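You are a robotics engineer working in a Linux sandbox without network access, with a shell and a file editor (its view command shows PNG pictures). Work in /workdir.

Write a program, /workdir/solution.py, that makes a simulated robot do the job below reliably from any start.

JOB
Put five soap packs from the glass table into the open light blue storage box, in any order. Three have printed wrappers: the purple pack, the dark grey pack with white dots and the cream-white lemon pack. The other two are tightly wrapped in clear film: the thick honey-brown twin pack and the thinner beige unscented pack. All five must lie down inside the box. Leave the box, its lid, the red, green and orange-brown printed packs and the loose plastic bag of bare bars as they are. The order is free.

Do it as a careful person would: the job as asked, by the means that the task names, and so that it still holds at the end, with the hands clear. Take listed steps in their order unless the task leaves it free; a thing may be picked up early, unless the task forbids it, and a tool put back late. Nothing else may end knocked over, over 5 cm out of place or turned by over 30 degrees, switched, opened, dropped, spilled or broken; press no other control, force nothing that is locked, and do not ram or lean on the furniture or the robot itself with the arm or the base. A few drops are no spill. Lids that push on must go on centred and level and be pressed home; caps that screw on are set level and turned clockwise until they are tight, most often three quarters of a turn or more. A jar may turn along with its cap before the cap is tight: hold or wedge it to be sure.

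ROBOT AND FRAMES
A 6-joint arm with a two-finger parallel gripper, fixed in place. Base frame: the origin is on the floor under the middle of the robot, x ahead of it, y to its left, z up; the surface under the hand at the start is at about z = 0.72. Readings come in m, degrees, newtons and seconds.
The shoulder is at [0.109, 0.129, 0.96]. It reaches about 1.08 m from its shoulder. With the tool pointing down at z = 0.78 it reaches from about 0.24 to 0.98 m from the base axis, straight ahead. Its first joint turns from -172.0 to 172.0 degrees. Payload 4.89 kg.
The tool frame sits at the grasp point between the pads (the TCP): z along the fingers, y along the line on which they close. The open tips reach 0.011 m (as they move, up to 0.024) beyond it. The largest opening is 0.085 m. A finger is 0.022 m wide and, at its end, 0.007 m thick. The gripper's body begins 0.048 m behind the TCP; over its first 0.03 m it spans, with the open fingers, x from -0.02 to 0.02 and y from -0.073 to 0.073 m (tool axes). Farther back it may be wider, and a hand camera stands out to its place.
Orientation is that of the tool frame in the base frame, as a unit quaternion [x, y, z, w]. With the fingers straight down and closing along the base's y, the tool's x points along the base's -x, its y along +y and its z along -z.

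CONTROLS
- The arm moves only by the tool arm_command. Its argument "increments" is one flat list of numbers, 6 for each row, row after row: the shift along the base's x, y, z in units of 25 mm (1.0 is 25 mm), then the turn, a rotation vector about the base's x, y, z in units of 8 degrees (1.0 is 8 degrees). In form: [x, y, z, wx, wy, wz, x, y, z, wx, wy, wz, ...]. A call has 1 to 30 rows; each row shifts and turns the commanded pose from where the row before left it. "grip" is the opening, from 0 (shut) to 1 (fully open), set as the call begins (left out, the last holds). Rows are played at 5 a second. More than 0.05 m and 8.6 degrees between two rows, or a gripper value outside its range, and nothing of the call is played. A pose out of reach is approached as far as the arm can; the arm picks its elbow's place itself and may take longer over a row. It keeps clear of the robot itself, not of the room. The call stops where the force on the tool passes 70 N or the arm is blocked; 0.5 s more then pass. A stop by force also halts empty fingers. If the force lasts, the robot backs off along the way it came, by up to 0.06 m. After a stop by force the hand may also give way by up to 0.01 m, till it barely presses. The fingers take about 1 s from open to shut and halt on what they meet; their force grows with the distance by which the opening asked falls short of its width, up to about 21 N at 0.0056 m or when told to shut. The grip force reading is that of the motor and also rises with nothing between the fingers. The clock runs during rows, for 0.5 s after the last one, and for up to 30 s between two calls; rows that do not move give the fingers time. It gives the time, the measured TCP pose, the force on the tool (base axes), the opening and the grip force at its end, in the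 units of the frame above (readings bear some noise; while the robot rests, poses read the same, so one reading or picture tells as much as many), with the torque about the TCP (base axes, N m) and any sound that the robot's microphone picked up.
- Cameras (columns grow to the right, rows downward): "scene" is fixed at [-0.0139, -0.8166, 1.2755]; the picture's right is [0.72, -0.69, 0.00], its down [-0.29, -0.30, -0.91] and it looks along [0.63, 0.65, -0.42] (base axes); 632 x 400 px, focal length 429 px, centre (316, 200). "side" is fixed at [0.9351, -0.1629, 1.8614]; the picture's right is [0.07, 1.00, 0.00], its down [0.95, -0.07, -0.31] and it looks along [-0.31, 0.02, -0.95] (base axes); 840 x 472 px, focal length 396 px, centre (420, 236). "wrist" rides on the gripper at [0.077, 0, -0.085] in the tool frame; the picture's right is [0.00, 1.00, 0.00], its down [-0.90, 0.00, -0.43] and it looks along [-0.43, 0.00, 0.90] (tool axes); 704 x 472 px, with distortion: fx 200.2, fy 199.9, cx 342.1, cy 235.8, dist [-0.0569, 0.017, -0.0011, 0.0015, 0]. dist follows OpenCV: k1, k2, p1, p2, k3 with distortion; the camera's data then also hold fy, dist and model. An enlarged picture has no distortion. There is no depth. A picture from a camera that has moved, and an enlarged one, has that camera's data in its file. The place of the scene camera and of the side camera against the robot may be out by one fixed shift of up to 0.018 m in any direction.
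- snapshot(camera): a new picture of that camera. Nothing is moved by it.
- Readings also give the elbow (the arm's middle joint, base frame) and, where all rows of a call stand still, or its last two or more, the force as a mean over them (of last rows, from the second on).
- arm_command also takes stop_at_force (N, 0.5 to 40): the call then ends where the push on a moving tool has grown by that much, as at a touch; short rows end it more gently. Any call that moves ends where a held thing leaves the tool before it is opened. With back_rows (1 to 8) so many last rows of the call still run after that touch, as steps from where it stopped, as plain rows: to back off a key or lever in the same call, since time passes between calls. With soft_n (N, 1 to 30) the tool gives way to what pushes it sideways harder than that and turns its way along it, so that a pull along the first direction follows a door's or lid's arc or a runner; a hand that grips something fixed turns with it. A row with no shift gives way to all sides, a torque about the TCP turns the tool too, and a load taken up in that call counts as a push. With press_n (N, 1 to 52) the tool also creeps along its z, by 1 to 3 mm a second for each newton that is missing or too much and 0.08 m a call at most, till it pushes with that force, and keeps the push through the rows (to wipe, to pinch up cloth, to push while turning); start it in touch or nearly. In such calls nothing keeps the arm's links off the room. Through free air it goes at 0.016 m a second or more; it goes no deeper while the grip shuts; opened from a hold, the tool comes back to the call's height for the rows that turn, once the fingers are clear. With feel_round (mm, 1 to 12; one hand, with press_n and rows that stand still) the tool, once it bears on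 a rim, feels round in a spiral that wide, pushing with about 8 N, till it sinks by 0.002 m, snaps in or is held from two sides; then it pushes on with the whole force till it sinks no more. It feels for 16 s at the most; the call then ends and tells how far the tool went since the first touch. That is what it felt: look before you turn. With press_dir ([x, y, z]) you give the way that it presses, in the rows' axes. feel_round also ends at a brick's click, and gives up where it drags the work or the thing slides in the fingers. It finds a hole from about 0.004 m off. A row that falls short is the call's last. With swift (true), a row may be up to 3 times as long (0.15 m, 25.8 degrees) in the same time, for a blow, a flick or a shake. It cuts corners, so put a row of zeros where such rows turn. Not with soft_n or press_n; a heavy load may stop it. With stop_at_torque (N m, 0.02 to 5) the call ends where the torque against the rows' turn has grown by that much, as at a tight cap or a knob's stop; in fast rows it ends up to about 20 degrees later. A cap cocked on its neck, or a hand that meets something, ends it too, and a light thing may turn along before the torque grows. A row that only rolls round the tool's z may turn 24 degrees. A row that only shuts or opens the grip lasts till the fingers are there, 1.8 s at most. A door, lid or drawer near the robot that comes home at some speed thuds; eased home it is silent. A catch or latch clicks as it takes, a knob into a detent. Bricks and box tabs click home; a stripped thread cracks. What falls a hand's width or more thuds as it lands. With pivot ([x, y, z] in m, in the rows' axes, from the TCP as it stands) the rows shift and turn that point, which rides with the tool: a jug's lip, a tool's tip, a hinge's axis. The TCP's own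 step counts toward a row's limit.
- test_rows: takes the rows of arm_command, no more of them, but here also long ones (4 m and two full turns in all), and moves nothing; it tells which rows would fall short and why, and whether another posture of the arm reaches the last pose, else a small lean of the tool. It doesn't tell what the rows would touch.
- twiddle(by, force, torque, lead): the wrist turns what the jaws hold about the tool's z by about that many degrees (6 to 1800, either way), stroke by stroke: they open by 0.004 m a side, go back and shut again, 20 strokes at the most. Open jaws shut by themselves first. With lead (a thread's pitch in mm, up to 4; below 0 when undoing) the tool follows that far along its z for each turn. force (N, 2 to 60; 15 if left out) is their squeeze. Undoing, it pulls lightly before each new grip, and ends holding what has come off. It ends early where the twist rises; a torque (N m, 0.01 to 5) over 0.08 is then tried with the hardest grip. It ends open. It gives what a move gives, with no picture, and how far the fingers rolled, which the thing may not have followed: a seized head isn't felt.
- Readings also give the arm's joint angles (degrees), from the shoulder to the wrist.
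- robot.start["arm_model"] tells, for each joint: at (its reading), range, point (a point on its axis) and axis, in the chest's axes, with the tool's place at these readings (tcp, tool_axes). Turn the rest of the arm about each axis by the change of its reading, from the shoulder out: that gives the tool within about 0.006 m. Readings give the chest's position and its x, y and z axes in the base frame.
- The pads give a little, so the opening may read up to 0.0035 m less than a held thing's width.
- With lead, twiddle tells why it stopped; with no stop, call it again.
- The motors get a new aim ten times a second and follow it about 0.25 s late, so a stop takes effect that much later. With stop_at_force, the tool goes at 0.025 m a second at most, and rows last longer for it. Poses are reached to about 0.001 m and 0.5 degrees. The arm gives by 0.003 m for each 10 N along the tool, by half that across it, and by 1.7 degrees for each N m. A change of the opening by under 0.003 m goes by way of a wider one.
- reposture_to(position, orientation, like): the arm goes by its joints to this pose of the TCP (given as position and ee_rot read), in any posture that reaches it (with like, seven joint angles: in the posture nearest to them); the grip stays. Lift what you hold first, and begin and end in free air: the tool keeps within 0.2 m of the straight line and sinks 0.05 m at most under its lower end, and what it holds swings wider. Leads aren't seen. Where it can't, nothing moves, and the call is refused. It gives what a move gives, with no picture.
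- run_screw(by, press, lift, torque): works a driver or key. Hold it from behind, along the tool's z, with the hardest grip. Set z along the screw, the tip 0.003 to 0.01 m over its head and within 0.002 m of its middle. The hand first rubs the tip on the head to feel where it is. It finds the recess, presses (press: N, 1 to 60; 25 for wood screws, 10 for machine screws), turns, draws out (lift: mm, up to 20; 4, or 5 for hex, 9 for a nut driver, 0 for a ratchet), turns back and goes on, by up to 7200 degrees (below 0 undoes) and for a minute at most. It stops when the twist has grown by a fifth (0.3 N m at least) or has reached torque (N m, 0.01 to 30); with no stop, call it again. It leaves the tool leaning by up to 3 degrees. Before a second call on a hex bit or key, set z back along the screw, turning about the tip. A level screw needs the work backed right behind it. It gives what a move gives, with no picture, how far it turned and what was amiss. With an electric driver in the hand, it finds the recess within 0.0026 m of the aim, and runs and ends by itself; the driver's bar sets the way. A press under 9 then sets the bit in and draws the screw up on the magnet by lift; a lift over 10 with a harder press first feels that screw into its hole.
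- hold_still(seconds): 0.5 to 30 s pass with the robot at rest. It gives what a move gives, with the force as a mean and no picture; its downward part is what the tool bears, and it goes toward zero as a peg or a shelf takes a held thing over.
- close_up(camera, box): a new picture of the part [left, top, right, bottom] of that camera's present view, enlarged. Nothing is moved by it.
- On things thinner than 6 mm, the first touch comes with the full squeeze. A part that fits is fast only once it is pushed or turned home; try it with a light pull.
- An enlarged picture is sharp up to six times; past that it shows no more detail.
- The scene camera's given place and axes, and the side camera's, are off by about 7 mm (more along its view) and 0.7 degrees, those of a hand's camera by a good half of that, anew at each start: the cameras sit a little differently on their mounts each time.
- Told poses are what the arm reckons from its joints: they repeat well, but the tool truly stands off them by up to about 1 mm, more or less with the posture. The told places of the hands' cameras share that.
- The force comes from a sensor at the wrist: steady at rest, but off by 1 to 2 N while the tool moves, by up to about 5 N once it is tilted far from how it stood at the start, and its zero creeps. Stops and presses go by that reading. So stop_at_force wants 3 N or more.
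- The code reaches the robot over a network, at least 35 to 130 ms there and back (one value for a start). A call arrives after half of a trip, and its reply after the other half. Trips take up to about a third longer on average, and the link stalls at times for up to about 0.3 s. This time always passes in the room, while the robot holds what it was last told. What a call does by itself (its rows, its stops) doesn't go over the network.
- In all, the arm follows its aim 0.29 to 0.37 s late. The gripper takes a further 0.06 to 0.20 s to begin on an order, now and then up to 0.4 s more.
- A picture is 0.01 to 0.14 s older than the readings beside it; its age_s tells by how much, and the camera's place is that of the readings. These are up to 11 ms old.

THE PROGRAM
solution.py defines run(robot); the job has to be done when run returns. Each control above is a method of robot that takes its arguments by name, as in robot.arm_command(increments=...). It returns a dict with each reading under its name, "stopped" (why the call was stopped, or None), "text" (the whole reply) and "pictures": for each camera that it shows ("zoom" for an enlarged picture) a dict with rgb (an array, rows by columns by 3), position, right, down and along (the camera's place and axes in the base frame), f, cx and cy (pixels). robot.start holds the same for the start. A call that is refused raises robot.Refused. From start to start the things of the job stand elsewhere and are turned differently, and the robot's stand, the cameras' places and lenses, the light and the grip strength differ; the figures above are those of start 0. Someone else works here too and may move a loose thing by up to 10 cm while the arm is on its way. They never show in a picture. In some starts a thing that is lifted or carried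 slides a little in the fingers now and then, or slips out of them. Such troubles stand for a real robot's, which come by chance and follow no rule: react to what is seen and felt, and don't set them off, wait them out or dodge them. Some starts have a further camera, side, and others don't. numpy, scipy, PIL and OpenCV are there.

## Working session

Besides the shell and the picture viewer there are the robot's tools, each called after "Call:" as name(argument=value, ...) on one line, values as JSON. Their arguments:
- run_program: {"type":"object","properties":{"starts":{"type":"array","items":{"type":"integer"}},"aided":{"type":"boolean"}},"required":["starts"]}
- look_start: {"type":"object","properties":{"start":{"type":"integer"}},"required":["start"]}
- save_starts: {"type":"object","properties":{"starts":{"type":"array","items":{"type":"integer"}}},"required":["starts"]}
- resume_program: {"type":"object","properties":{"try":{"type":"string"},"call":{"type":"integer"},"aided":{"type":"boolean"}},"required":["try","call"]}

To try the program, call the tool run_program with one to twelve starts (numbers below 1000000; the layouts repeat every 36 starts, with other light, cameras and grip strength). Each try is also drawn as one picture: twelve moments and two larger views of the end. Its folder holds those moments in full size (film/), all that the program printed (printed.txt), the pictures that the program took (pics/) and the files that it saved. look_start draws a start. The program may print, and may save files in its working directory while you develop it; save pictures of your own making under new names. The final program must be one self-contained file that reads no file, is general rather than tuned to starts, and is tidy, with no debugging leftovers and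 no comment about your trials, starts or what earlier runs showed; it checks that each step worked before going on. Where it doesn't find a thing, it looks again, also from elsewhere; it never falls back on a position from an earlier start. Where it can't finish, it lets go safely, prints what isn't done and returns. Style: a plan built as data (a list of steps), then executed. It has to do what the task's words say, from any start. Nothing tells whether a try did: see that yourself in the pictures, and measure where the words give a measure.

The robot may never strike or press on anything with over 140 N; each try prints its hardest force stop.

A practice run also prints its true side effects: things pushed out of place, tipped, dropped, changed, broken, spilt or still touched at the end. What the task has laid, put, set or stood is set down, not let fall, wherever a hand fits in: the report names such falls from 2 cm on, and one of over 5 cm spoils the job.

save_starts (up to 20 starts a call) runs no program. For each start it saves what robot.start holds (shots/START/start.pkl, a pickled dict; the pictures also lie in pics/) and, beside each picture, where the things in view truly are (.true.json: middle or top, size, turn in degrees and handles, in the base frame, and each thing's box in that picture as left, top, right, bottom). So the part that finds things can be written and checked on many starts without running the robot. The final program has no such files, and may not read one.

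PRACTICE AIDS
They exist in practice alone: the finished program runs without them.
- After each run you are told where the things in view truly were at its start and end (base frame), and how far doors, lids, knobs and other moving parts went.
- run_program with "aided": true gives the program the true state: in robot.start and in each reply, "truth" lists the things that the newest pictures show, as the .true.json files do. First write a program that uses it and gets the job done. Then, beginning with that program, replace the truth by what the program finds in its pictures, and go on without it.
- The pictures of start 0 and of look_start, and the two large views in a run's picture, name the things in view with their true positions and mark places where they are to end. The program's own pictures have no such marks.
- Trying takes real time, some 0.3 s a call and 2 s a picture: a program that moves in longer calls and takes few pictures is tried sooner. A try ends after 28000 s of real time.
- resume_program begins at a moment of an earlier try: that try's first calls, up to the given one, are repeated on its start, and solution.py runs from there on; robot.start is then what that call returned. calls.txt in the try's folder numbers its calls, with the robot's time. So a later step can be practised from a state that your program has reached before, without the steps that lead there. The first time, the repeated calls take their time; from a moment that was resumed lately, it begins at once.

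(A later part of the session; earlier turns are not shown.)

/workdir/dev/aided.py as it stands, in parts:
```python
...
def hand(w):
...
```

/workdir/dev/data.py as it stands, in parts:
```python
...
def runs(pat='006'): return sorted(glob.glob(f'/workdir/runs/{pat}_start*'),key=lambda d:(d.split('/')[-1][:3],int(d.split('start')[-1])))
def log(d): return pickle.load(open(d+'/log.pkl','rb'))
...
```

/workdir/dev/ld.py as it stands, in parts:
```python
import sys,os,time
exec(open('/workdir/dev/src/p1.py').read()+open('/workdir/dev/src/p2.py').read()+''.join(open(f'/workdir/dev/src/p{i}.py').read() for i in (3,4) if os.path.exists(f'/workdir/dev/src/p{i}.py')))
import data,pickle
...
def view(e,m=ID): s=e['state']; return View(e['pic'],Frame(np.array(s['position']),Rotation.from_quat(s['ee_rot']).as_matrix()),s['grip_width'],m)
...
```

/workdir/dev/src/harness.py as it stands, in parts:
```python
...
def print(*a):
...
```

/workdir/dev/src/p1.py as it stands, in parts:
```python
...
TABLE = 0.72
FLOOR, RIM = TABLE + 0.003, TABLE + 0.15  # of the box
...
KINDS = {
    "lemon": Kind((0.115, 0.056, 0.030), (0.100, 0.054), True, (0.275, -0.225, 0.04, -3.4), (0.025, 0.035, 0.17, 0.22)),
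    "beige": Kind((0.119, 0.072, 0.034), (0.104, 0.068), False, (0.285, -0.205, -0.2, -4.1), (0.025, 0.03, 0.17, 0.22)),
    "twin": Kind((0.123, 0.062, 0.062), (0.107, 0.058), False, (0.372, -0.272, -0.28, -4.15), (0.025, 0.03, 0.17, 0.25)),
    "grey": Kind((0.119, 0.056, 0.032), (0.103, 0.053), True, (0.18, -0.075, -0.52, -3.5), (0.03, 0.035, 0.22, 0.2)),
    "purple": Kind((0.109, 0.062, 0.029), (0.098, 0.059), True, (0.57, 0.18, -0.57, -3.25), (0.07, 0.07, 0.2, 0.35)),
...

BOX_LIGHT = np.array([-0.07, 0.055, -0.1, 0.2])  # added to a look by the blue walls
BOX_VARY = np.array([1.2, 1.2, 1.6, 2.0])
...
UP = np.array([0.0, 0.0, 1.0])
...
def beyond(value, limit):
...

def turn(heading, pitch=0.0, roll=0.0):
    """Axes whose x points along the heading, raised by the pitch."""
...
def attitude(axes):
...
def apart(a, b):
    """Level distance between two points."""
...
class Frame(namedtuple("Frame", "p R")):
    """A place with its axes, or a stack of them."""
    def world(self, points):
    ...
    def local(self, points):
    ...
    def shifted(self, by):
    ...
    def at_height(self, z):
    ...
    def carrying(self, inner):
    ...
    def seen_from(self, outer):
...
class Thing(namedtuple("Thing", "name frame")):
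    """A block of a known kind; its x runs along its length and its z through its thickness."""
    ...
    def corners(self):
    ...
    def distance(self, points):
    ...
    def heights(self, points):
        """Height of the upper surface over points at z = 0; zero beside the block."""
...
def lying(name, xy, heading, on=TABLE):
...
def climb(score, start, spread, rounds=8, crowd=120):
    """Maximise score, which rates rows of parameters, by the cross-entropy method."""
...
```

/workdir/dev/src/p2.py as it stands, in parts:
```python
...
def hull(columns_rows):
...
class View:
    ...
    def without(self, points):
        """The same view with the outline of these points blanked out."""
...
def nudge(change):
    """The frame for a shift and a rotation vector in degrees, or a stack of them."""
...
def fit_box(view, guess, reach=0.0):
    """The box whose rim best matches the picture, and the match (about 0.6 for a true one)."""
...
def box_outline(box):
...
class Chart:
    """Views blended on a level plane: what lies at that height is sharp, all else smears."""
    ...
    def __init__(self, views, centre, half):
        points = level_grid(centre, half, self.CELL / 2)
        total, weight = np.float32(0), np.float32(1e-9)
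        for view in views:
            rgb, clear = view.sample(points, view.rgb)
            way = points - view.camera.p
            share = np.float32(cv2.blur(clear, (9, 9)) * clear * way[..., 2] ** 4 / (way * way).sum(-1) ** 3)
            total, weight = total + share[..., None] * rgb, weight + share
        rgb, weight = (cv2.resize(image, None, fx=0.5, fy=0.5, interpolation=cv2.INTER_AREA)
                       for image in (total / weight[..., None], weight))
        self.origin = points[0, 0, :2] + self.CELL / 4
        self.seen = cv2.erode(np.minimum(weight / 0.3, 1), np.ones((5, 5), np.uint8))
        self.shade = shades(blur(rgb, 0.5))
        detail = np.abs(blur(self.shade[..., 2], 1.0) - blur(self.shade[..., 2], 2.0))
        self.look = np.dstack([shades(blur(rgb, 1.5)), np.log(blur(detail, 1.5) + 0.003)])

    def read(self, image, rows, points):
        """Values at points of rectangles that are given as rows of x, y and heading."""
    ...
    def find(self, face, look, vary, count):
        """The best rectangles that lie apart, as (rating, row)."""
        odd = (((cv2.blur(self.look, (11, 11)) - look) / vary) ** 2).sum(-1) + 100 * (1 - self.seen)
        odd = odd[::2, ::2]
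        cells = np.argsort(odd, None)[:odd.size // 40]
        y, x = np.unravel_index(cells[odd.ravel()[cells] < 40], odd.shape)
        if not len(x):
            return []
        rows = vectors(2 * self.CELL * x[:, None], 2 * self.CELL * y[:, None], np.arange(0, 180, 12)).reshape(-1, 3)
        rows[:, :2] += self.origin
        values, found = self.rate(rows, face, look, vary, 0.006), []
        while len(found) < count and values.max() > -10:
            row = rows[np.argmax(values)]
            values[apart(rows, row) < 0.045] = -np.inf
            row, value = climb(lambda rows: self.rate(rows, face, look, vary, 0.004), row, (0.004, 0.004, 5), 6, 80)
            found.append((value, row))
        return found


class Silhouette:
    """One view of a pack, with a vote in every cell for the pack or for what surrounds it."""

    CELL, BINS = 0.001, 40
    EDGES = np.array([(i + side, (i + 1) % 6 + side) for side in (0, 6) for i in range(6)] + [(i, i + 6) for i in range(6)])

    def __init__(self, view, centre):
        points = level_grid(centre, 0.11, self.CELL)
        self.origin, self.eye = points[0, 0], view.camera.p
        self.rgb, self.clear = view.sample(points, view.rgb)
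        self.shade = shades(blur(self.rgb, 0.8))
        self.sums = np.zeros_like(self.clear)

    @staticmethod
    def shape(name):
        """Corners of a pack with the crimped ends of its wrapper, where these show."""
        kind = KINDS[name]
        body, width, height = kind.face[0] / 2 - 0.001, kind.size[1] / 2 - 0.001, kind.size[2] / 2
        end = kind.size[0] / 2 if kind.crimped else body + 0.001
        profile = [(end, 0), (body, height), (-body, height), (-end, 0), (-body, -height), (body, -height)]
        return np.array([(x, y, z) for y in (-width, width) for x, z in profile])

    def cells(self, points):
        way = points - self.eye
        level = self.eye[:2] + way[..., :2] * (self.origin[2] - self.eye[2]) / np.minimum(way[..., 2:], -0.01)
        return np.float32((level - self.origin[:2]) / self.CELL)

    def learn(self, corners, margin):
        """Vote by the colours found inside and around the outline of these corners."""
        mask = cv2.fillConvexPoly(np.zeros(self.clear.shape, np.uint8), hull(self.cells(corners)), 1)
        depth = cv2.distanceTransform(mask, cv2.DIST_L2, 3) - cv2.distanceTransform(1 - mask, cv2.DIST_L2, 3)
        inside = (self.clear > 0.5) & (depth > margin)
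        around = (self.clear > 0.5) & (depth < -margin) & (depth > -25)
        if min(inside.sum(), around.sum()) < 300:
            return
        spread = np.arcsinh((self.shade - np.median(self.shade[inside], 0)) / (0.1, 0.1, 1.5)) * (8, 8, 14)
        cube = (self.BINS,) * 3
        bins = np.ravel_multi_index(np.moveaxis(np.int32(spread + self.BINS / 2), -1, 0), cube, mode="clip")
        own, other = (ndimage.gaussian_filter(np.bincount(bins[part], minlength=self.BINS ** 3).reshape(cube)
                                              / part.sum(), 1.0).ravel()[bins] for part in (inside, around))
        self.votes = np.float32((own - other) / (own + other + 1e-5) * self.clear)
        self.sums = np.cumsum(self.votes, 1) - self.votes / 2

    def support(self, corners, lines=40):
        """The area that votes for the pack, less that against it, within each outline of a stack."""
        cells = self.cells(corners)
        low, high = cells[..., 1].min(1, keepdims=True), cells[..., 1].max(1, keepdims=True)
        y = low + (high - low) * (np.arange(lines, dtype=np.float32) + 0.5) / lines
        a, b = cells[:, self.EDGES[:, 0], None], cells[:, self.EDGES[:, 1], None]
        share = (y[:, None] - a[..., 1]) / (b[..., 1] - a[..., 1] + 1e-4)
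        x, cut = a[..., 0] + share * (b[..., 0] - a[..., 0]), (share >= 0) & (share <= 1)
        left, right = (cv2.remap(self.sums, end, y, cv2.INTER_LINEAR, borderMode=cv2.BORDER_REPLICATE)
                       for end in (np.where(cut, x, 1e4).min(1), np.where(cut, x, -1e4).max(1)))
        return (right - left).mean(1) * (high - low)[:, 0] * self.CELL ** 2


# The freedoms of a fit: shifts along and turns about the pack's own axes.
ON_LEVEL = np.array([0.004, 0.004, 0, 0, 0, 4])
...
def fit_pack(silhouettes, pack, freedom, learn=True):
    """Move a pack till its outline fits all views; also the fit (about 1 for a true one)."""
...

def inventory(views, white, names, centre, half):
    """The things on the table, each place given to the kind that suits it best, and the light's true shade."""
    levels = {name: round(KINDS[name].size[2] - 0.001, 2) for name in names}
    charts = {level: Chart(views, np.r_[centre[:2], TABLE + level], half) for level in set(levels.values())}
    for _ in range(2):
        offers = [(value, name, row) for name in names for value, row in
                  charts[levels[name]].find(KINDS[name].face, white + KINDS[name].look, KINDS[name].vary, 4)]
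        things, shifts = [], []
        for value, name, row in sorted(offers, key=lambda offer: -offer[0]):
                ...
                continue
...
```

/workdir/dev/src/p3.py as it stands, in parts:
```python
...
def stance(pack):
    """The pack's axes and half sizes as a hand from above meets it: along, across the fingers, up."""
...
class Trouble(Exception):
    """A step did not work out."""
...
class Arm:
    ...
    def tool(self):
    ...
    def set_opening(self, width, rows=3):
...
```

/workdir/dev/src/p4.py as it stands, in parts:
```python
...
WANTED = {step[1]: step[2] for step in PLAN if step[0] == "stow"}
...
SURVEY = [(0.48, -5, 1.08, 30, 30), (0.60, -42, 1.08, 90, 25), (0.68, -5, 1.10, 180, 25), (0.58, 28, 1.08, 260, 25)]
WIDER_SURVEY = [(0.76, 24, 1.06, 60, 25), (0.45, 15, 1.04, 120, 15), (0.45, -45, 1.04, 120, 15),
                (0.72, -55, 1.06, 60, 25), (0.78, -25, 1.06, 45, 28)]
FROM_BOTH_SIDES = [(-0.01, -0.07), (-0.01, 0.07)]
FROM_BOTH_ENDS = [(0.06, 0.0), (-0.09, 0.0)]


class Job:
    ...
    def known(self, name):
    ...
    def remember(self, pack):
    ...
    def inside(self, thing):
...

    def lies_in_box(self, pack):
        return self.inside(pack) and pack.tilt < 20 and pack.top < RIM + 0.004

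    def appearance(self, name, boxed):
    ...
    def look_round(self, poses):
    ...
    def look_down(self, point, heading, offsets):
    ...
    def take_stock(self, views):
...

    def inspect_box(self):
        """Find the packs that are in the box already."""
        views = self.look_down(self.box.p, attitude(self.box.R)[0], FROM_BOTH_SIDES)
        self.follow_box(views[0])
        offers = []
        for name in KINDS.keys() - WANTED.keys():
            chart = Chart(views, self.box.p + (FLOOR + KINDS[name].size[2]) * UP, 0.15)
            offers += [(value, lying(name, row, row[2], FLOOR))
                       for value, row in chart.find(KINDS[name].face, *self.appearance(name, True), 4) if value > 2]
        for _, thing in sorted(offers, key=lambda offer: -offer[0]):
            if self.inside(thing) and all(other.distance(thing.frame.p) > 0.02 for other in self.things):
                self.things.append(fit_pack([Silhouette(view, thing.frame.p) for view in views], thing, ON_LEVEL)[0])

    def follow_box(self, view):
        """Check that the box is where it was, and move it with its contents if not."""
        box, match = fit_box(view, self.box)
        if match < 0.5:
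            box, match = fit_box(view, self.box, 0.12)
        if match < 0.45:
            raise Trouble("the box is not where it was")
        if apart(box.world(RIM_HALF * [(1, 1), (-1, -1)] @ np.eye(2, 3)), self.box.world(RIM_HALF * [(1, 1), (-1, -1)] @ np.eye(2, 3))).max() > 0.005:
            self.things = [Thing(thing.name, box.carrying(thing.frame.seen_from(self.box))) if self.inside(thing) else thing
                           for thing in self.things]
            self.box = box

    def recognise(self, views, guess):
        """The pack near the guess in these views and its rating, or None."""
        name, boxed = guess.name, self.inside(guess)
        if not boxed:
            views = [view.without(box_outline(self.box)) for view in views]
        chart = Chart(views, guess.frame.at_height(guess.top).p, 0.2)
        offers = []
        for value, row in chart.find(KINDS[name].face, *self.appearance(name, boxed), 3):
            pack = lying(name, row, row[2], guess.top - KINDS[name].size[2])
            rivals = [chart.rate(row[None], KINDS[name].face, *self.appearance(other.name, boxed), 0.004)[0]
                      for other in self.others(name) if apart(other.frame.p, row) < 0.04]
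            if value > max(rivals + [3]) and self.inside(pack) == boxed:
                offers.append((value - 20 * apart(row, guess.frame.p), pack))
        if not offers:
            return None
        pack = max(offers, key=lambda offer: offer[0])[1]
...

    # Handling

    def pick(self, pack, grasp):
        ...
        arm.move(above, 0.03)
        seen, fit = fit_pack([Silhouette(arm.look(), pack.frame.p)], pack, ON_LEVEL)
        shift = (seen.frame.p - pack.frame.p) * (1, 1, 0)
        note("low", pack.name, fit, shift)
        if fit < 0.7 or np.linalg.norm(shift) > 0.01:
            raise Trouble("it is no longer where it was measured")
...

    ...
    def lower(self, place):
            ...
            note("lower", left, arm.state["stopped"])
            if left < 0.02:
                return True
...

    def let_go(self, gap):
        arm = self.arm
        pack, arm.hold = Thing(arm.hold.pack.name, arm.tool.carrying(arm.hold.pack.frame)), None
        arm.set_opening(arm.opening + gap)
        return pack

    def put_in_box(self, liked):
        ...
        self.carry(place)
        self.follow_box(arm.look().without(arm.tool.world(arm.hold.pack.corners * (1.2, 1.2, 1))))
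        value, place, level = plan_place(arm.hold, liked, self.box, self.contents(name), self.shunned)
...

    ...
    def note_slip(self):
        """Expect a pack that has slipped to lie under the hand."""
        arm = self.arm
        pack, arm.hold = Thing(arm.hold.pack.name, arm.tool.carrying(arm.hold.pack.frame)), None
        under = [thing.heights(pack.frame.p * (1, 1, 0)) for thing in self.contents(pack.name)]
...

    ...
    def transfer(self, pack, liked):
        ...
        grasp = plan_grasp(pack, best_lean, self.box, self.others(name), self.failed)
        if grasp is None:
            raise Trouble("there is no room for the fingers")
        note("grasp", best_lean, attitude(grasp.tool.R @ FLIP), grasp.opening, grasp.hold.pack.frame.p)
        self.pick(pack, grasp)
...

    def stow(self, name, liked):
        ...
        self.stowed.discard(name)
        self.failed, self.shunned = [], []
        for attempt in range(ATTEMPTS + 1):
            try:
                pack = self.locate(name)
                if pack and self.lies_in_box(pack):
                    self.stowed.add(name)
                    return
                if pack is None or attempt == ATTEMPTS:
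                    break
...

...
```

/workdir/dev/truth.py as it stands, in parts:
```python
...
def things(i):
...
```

```bash
cd /workdir/dev; python3 - <<'E'
import re
s=open('src/p1.py').read()
s=s.replace("BOX_LIGHT = np.array([-0.07, 0.055, -0.1, 0.2])","BOX_LIGHT = np.array([-0.07, 0.055, -0.15, 0.35])")
open('src/p1.py','w').write(s)
s=open('src/p2.py').read()
s=s.replace("cells = np.argsort(odd, None)[:odd.size // 40]","cells = np.argsort(odd, None)[:max(odd.size // 40, 500)]")
s=s.replace('''        self.sums = np.zeros_like(self.clear)
''','''        self.votes = self.sums = np.zeros_like(self.clear)
''')
s=s.replace('''    def learn(self, corners, margin):
        """Vote by the colours found inside and around the outline of these corners."""
        mask = cv2.fillConvexPoly(np.zeros(self.clear.shape, np.uint8), hull(self.cells(corners)), 1)
        depth = cv2.distanceTransform(mask, cv2.DIST_L2, 3) - cv2.distanceTransform(1 - mask, cv2.DIST_L2, 3)
''','''    def depth(self, corners):
        """How many cells each cell lies within the outline of these corners; negative outside."""
        mask = cv2.fillConvexPoly(np.zeros(self.clear.shape, np.uint8), hull(self.cells(corners)), 1)
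        return cv2.distanceTransform(mask, cv2.DIST_L2, 3) - cv2.distanceTransform(1 - mask, cv2.DIST_L2, 3)

    def learn(self, corners, margin):
        """Vote by the colours found inside and around the outline of these corners."""
        depth = self.depth(corners)
''')
s=s.replace('''    def support(self, corners, lines=40):''','''    def sharpness(self, corners, width=8):
        """How well the outline parts the votes next to it: 1 at best, 0 by chance."""
        depth = self.depth(corners)
        band = np.abs(depth) < width
        return (self.votes * np.sign(depth))[band].sum() / max(self.clear[band].sum(), 0.6 * band.sum(), 1)

    def support(self, corners, lines=40):''')
open('src/p2.py','w').write(s)
E
cat > q5.py <<'E'
from ld import *
np.set_printoptions(precision=2,linewidth=200)
def note(*a): pass
def sharp(S,p): return np.mean([s.sharpness(p.frame.world(Silhouette.shape(p.name))) for s in S])
R=[]
for d in runs('007')+runs('008'):
    L=log(d); m=Frame(*L[-1]['mount']); box=Frame(*L[-1]['box']); cnt={}
    for i,e in enumerate(L):
        if e['tag']=='pick':
            n,f=e['known'][-1]; p=Thing(n,Frame(*f)); 
            if p.tilt>1 or p.frame.p[2]>.76: continue
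            S=[Silhouette(view(e,m),p.frame.p)]; q,v=fit_pack(S,p,ON_LEVEL)
            R.append(('low',n,d[-3:],i,v,sharp(S,q),apart(q.frame.p,p.frame.p)*1000))
pickle.dump(R,open('q5.pkl','wb'))
for n in WANTED:
    a=sorted([r for r in R if r[1]==n],key=lambda r:r[5]); print(n,len(a),'median',np.median([r[5] for r in a]))
    for r in a[:9]: print('    ',r[2],r[3],np.array(r[4:]))
E
python3 q5.py
```

```text
lemon 64 median 0.9109429
     113 11 [ 0.54  0.25 19.99]
     110 11 [ 0.63  0.29 34.71]
     109 15 [0.71 0.3  9.06]
     114 15 [ 0.74  0.31 10.11]
     115 11 [ 0.6   0.38 58.6 ]
     111 27 [0.97 0.67 0.54]
     111 23 [1.   0.73 0.5 ]
     111 15 [1.   0.74 0.32]
     111 19 [1.02 0.74 0.85]
beige 16 median 0.7019179
     116 17 [1.06 0.59 1.45]
     117 36 [1.07 0.61 2.58]
     119 41 [1.09 0.64 1.  ]
     119 38 [1.07 0.65 2.79]
     120 45 [1.09 0.65 2.36]
     t37 17 [1.11 0.66 3.21]
     118 48 [1.11 0.66 2.5 ]
     rt0 17 [1.15 0.7  2.09]
     120 50 [1.13 0.7  2.42]
twin 135 median 0.71565133
     t37 28 [ 0.62  0.23 12.43]
     118 73 [1.24 0.56 1.49]
     118 81 [1.24 0.57 1.84]
     118 97 [1.23 0.57 1.77]
     118 85 [1.23 0.58 1.78]
     118 93 [1.23 0.58 1.42]
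     118 61 [1.24 0.58 1.93]
     118 101 [1.24 0.58 1.38]
     118 65 [1.24 0.59 1.32]
grey 31 median 0.89037734
     112 29 [ 0.52  0.27 41.1 ]
     t37 39 [1.11 0.75 1.32]
     111 101 [1.22 0.81 0.48]
     rt0 33 [1.22 0.85 1.19]
     t37 44 [1.21 0.85 3.05]
     116 81 [1.27 0.86 1.63]
     118 111 [1.17 0.87 0.66]
     rt0 29 [1.2  0.87 0.65]
     109 84 [1.24 0.88 1.32]
purple 32 median 0.894897
     109 122 [1.21 0.85 0.59]
     109 128 [1.21 0.86 0.55]
     109 143 [1.22 0.86 0.65]
     109 110 [1.21 0.86 0.33]
     109 125 [1.2  0.86 0.93]
     109 146 [1.22 0.86 0.54]
     109 119 [1.21 0.87 0.38]
     109 131 [1.21 0.87 0.54]
     109 137 [1.21 0.88 0.27]
```

```bash
cd /workdir/dev; cp -r src src_v1; python3 - <<'E'
s=open('src/p2.py').read()
s=s.replace("self.origin = points[0, 0, :2] + self.CELL / 4\n","self.origin, self.level = points[0, 0, :2] + self.CELL / 4, centre[2]\n")
s=s.replace('''            found.append((value, row))
        return found
''','''            found.append((value, row))
        return found

    def suggest(self, name, look, vary, count, pitch=0.0, roll=0.0):
        """Packs in this attitude whose upper side the chart may show, as (rating, pack)."""
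        size, axes = np.r_[KINDS[name].face, KINDS[name].size[2]], np.abs(turn(0, pitch, roll))
        middle = self.level - np.min(size / 2 / (axes[2] + 1e-9))
        if middle - (axes @ size)[2] / 2 < TABLE - 0.008:
            return []
        return [(value, Thing(name, Frame(np.r_[row[:2], middle], turn(row[2], pitch, roll))))
                for value, row in self.find((axes @ size)[:2], look, vary, count)]
''')
a=s.index("# The freedoms of a fit"); b=s.index("def inventory")
s=s[:a]+'''# The freedoms of a fit: shifts along and turns about the base's axes.
ON_LEVEL = np.array([0.004, 0.004, 0, 0, 0, 4])
ANYHOW = np.array([0.005, 0.005, 0.008, 7, 7, 5])
SHARP = 0.47  # a fit that is sharper than this is a true one

Fit = namedtuple("Fit", "pack support sharpness")


def fit_pack(silhouettes, pack, freedom, learn=True):
    """Move a pack till its outline fits all views."""
    shape = Silhouette.shape(pack.name) @ pack.frame.R.T

    def corners(changes):
        return nudge(changes).shifted(pack.frame.p).world(shape)

    def support(changes):
        points = corners(changes)
        sunk = beyond(TABLE - 0.004, points[..., 2].min(1))
        return np.mean([each.support(points) for each in silhouettes], 0) / np.prod(KINDS[pack.name].face) - 20 * sunk

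    change = np.zeros(6)
    for margin, scale in ((5, 1.0), (3, 0.6), (2, 0.3)):
        if learn:
            for each in silhouettes:
                each.learn(corners(change), margin)
        change, value = climb(support, change, scale * freedom, 7)
    fitted = Frame(pack.frame.p + change[:3], nudge(change).R @ pack.frame.R)
    return Fit(Thing(pack.name, fitted), value, np.mean([each.sharpness(corners(change)) for each in silhouettes]))


def measure(views, pack):
    """Fit a pack to the views; its height and tilt change only if that is clearly better."""
    silhouettes = [Silhouette(view, pack.frame.p) for view in views]
    level = fit_pack(silhouettes, pack, ON_LEVEL)
    free = fit_pack(silhouettes, level.pack, ANYHOW)
    level = fit_pack(silhouettes, level.pack, ON_LEVEL / 2, learn=False)
    return fit_pack(silhouettes, free.pack, ANYHOW) if free.support > level.support + 0.06 else level


'''+s[b:]
open('src/p2.py','w').write(s)

s=open('src/p4.py').read()
a=s.index("    def inspect_box"); b=s.index("    # Handling")
s=s[:a]+'''    def inspect_box(self):
        """Find the packs that are in the box already."""
        views = self.look_down(self.box.p, attitude(self.box.R)[0], FROM_BOTH_SIDES)
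        self.follow_box(views[0])
        offers = []
        for name in KINDS.keys() - WANTED.keys():
            chart = Chart(views, self.box.p + (FLOOR + KINDS[name].size[2]) * UP, 0.15)
            offers += chart.suggest(name, *self.appearance(name, True), 4)
        for value, thing in sorted(offers, key=lambda offer: -offer[0]):
            if value > -3 and self.inside(thing) and self.is_free(thing.frame.p, self.things, 0.02):
                fit = fit_pack([Silhouette(view, thing.frame.p) for view in views], thing, ON_LEVEL)
                note("inspect", thing.name, value, fit.sharpness, self.box.local(fit.pack.frame.p))
                if fit.sharpness > SHARP:
                    self.things.append(fit.pack)

    def follow_box(self, view):
        """Check that the box is where it was, and move it with its contents if not."""
        box, match = fit_box(view, self.box)
        if match < 0.45:
            box, match = max((box, match), fit_box(view, self.box, 0.12), key=lambda fit: fit[1])
        note("box", match, self.box.local(box.p))
        if match < 0.35:
            raise Trouble("the box is not where it was")
        if apart(box_outline(box), box_outline(self.box)).max() > 0.008:
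            self.things = [Thing(thing.name, box.carrying(thing.frame.seen_from(self.box))) if self.inside(thing)
                           else thing for thing in self.things]
            self.box = box

    def recognise(self, views, guess, boxed, tops, attitudes):
        """Fits of the pack near the guess, in or beside the box, with its top at one of these heights."""
        name, others = guess.name, self.others(guess.name)
        if not boxed:
            views = [view.without(box_outline(self.box)) for view in views]
        look, vary = self.appearance(name, boxed)
        if len(attitudes) > 1:
            vary = vary * ASKEW_VARY
        charts = [Chart(views, guess.frame.at_height(top).p, 0.2) for top in tops]
        fits = []
        for pitch, roll in attitudes:
            offers = [(value - 20 * apart(pack.frame.p, guess.frame.p), pack) for chart in charts
                      for value, pack in chart.suggest(name, look, vary, 3, pitch, roll)
                      if value > 2 and self.inside(pack) == boxed and self.is_free(pack.frame.p, others)]
            for value, pack in sorted(offers, key=lambda offer: -offer[0])[:2]:
                fit = measure(views, pack)
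                note("recognise", name, (pitch, roll), value, fit.sharpness, fit.support, fit.pack.frame.p, fit.pack.tilt)
                if fit.sharpness > SHARP and self.is_free(fit.pack.frame.p, others):
                    fits.append((fit.sharpness + value / 50, fit.pack))
        return fits

    def examine(self, guess):
        """The pack as it lies near the guess, or None. One that is not plainly flat gets more views."""
        boxed, point = self.inside(guess), guess.frame.p
        heading = attitude(self.box.R if boxed else stance(guess)[0].R)[0]
        if boxed:
            point = self.box.world(np.clip(self.box.local(point), (0, -0.058, 0), (0, 0.058, 0))[None])[0]
        views = self.look_down(point, heading, FROM_BOTH_SIDES)
        fits = self.recognise(views, guess, boxed, [guess.top], FLAT)
        if not fits or best_of(fits).tilt > 12:
            views += self.look_down(point, heading, FROM_BOTH_ENDS)
            tops = TABLE + KINDS[guess.name].size[2] + np.arange(0, 0.13, 0.025)
            fits = self.recognise(views, guess, boxed, tops, FLAT + ASKEW)
        return best_of(fits)

    def search(self, name, poses):
        """Look for a pack all over the table from these poses or, without any, in the box."""
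        if poses:
            self.take_stock(self.look_round(poses))
        else:
            self.remember(lying(name, self.box.p, attitude(self.box.R)[0], RIM - 0.08))

    def locate(self, name):
        """Measure a pack from close by; where it is not found, look for it again from elsewhere."""
        searches = [SURVEY, [], WIDER_SURVEY + SURVEY]
        for _ in range(10):
            guess = self.known(name)
            if guess is None:
                if not searches:
                    break
                self.search(name, searches.pop(0))
                continue
            pack = self.examine(guess)
            self.things = self.others(name) + ([pack] if pack else [])
            if pack and apart(pack.frame.p, guess.frame.p) < 0.04:
                return pack
        return None

'''+s[b:]
s=s.replace('''FROM_BOTH_ENDS = [(0.06, 0.0), (-0.09, 0.0)]
''','''FROM_BOTH_ENDS = [(0.06, 0.0), (-0.08, 0.0)]

# Attitudes of a pack, as pitch and roll.
FLAT = [(0, 0)]
ASKEW = [(0, 90), (90, 0), (40, 0), (-40, 0), (0, 40), (0, -40)]
ASKEW_VARY = np.array([1.3, 1.3, 1.6, 3.0])


def best_of(offers):
    return max(offers, key=lambda offer: offer[0])[1] if offers else None
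''')
s=s.replace('''    def lies_in_box(self''','''    @staticmethod
    def is_free(point, things, margin=0.002):
        return all(thing.distance(point) > margin for thing in things)

    def lies_in_box(self''')
s=s.replace('''        seen, fit = fit_pack([Silhouette(arm.look(), pack.frame.p)], pack, ON_LEVEL)
        shift = (seen.frame.p - pack.frame.p) * (1, 1, 0)
        note("low", pack.name, fit, shift)
        if fit < 0.7 or np.linalg.norm(shift) > 0.01:''','''        fit = fit_pack([Silhouette(arm.look(), pack.frame.p)], pack, ON_LEVEL)
        shift = fit.pack.frame.p - pack.frame.p
        note("low", pack.name, fit.sharpness, shift)
        if fit.sharpness < SHARP - 0.03 or np.linalg.norm(shift) > 0.01:''')
s=s.replace("self.follow_box(arm.look().without(arm.tool.world(arm.hold.pack.corners * (1.2, 1.2, 1))))","self.follow_box(arm.look())")
s=s.replace("if left < 0.02:","if left < 0.024:")
s=s.replace('''        pack, arm.hold = Thing(arm.hold.pack.name, arm.tool.carrying(arm.hold.pack.frame)), None
        under =''','''        pack = self.let_go(0.0)
        self.fallen_from = pack.frame.p[2]
        under =''')
s=s.replace('''        pack, arm.hold = Thing(arm.hold.pack.name, arm.tool.carrying(arm.hold.pack.frame)), None
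        arm.set_opening(arm.opening + gap)
        return pack''','''        hold, arm.hold = arm.hold, None
        arm.set_opening(max(hold.width, arm.opening) + gap)
        self.fallen_from = None
        return Thing(hold.pack.name, arm.tool.carrying(hold.pack.frame))''')
s=s.replace('''        """Expect a pack that has slipped to lie under the hand."""
        arm = self.arm
''','''        """Expect a pack that has slipped to lie under the hand."""
''')
s=s.replace('''        self.failed, self.shunned = [], []
''','''        self.failed, self.shunned, self.fallen_from = [], [], None
''')
s=s.replace('''                if pack and self.lies_in_box(pack):
                    self.stowed.add(name)
                    return
''','''                fell = pack and self.fallen_from and self.fallen_from > pack.frame.p[2] + 0.025
                if pack and self.lies_in_box(pack) and (not fell or len(self.failed) > 2):
                    self.stowed.add(name)
                    return
''')
s=s.replace('''        if grasp is None:
''','''        if grasp is None:
            self.failed.append(pack.frame.p)
''')
open('src/p4.py','w').write(s)
E
cat > q6.py <<'E'
from ld import *
np.set_printoptions(precision=3,linewidth=200)
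T=[]
def note(*a): T.append(a)
import builtins, ld; ld.note=note
def job(L,e):
    j=object.__new__(Job); j.box=Frame(*e['box']); j.white=e['white']; j.things=[Thing(n,Frame(*f)) for n,f in e['known']]; j.stowed=set(); return j
if __name__=='__main__':
  for d in runs('007')+runs('008'):
    L=log(d); m=Frame(*L[-1]['mount']); ins=[e for e in L if e['tag']=='inspect_box']
    j=job(L,ins[0]); j.look_down=lambda *a:[view(e,m) for e in ins]; T.clear(); j.inspect_box()
    print(d[-3:],[(t[1],round(float(t[2]),1),round(float(t[3]),2),t[4][:2]) for t in T if t[0]=='inspect'])
    T.clear()
    for e in [e for e in L if e['tag']=='put_in_box'][::2]: j.follow_box(view(e,m))
    print('     box',min(t[1] for t in T).round(2),np.abs([t[2] for t in T]).max(0), j.box.p-e['box'][0])
E
python3 q6.py
```

```text
rt0 [('red', 13.6, 0.84, array([0.   , 0.071])), ('red', 13.5, 0.84, array([ 0.  , -0.07]))]
     box 0.58 [0.001 0.002 0.   ] [0. 0. 0.]
t37 [('red', 13.9, 0.85, array([ 0.  , -0.07])), ('red', 13.1, 0.85, array([0.  , 0.07]))]
     box 0.62 [0.    0.001 0.   ] [0. 0. 0.]
109 [('red', 13.8, 0.86, array([-0.   , -0.069])), ('red', 12.1, 0.84, array([-0.   ,  0.072]))]
     box 0.61 [0.002 0.001 0.   ] [0. 0. 0.]
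110 [('red', 13.7, 0.85, array([ 0.001, -0.071])), ('red', 12.7, 0.86, array([0.   , 0.071]))]
     box 0.59 [0.001 0.002 0.   ] [0. 0. 0.]
111 [('red', 13.7, 0.85, array([ 0.   , -0.068])), ('red', 11.7, 0.83, array([0.001, 0.073]))]
     box 0.49 [0.001 0.002 0.   ] [0. 0. 0.]
112 [('red', 13.7, 0.88, array([ 0.   , -0.069])), ('red', 13.2, 0.86, array([0.   , 0.072]))]
     box 0.56 [0.001 0.001 0.   ] [0. 0. 0.]
113 [('red', 13.9, 0.86, array([-0.  , -0.07])), ('red', 13.1, 0.84, array([0.   , 0.071]))]
     box 0.59 [0.001 0.    0.   ] [0. 0. 0.]
114 [('red', 13.8, 0.86, array([ 0.001, -0.07 ])), ('red', 12.8, 0.81, array([0.   , 0.071]))]
     box 0.55 [0.002 0.002 0.   ] [0. 0. 0.]
115 [('red', 13.9, 0.84, array([-0.001, -0.069])), ('red', 12.7, 0.85, array([-0.   ,  0.071]))]
     box 0.66 [0.001 0.001 0.   ] [0. 0. 0.]
116 [('red', 13.6, 0.83, array([ 0.001, -0.07 ])), ('red', 13.0, 0.84, array([0.001, 0.072]))]
     box 0.52 [0.001 0.001 0.   ] [0. 0. 0.]
117 [('red', 14.0, 0.84, array([-0.  , -0.07])), ('red', 13.3, 0.81, array([0.   , 0.071]))]
     box 0.57 [0.001 0.001 0.   ] [0. 0. 0.]
118 [('red', 13.5, 0.84, array([-0.   , -0.069])), ('red', 12.4, 0.85, array([0.001, 0.072]))]
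     box 0.54 [0.001 0.001 0.   ] [0. 0. 0.]
119 [('red', 13.8, 0.85, array([ 0.  , -0.07])), ('red', 13.1, 0.85, array([-0.   ,  0.071]))]
     box 0.6 [0.001 0.001 0.   ] [0. 0. 0.]
120 [('red', 13.9, 0.87, array([ 0.001, -0.07 ])), ('red', 13.0, 0.84, array([0.   , 0.072]))]
     box 0.57 [0.001 0.    0.   ] [0. 0. 0.]
```

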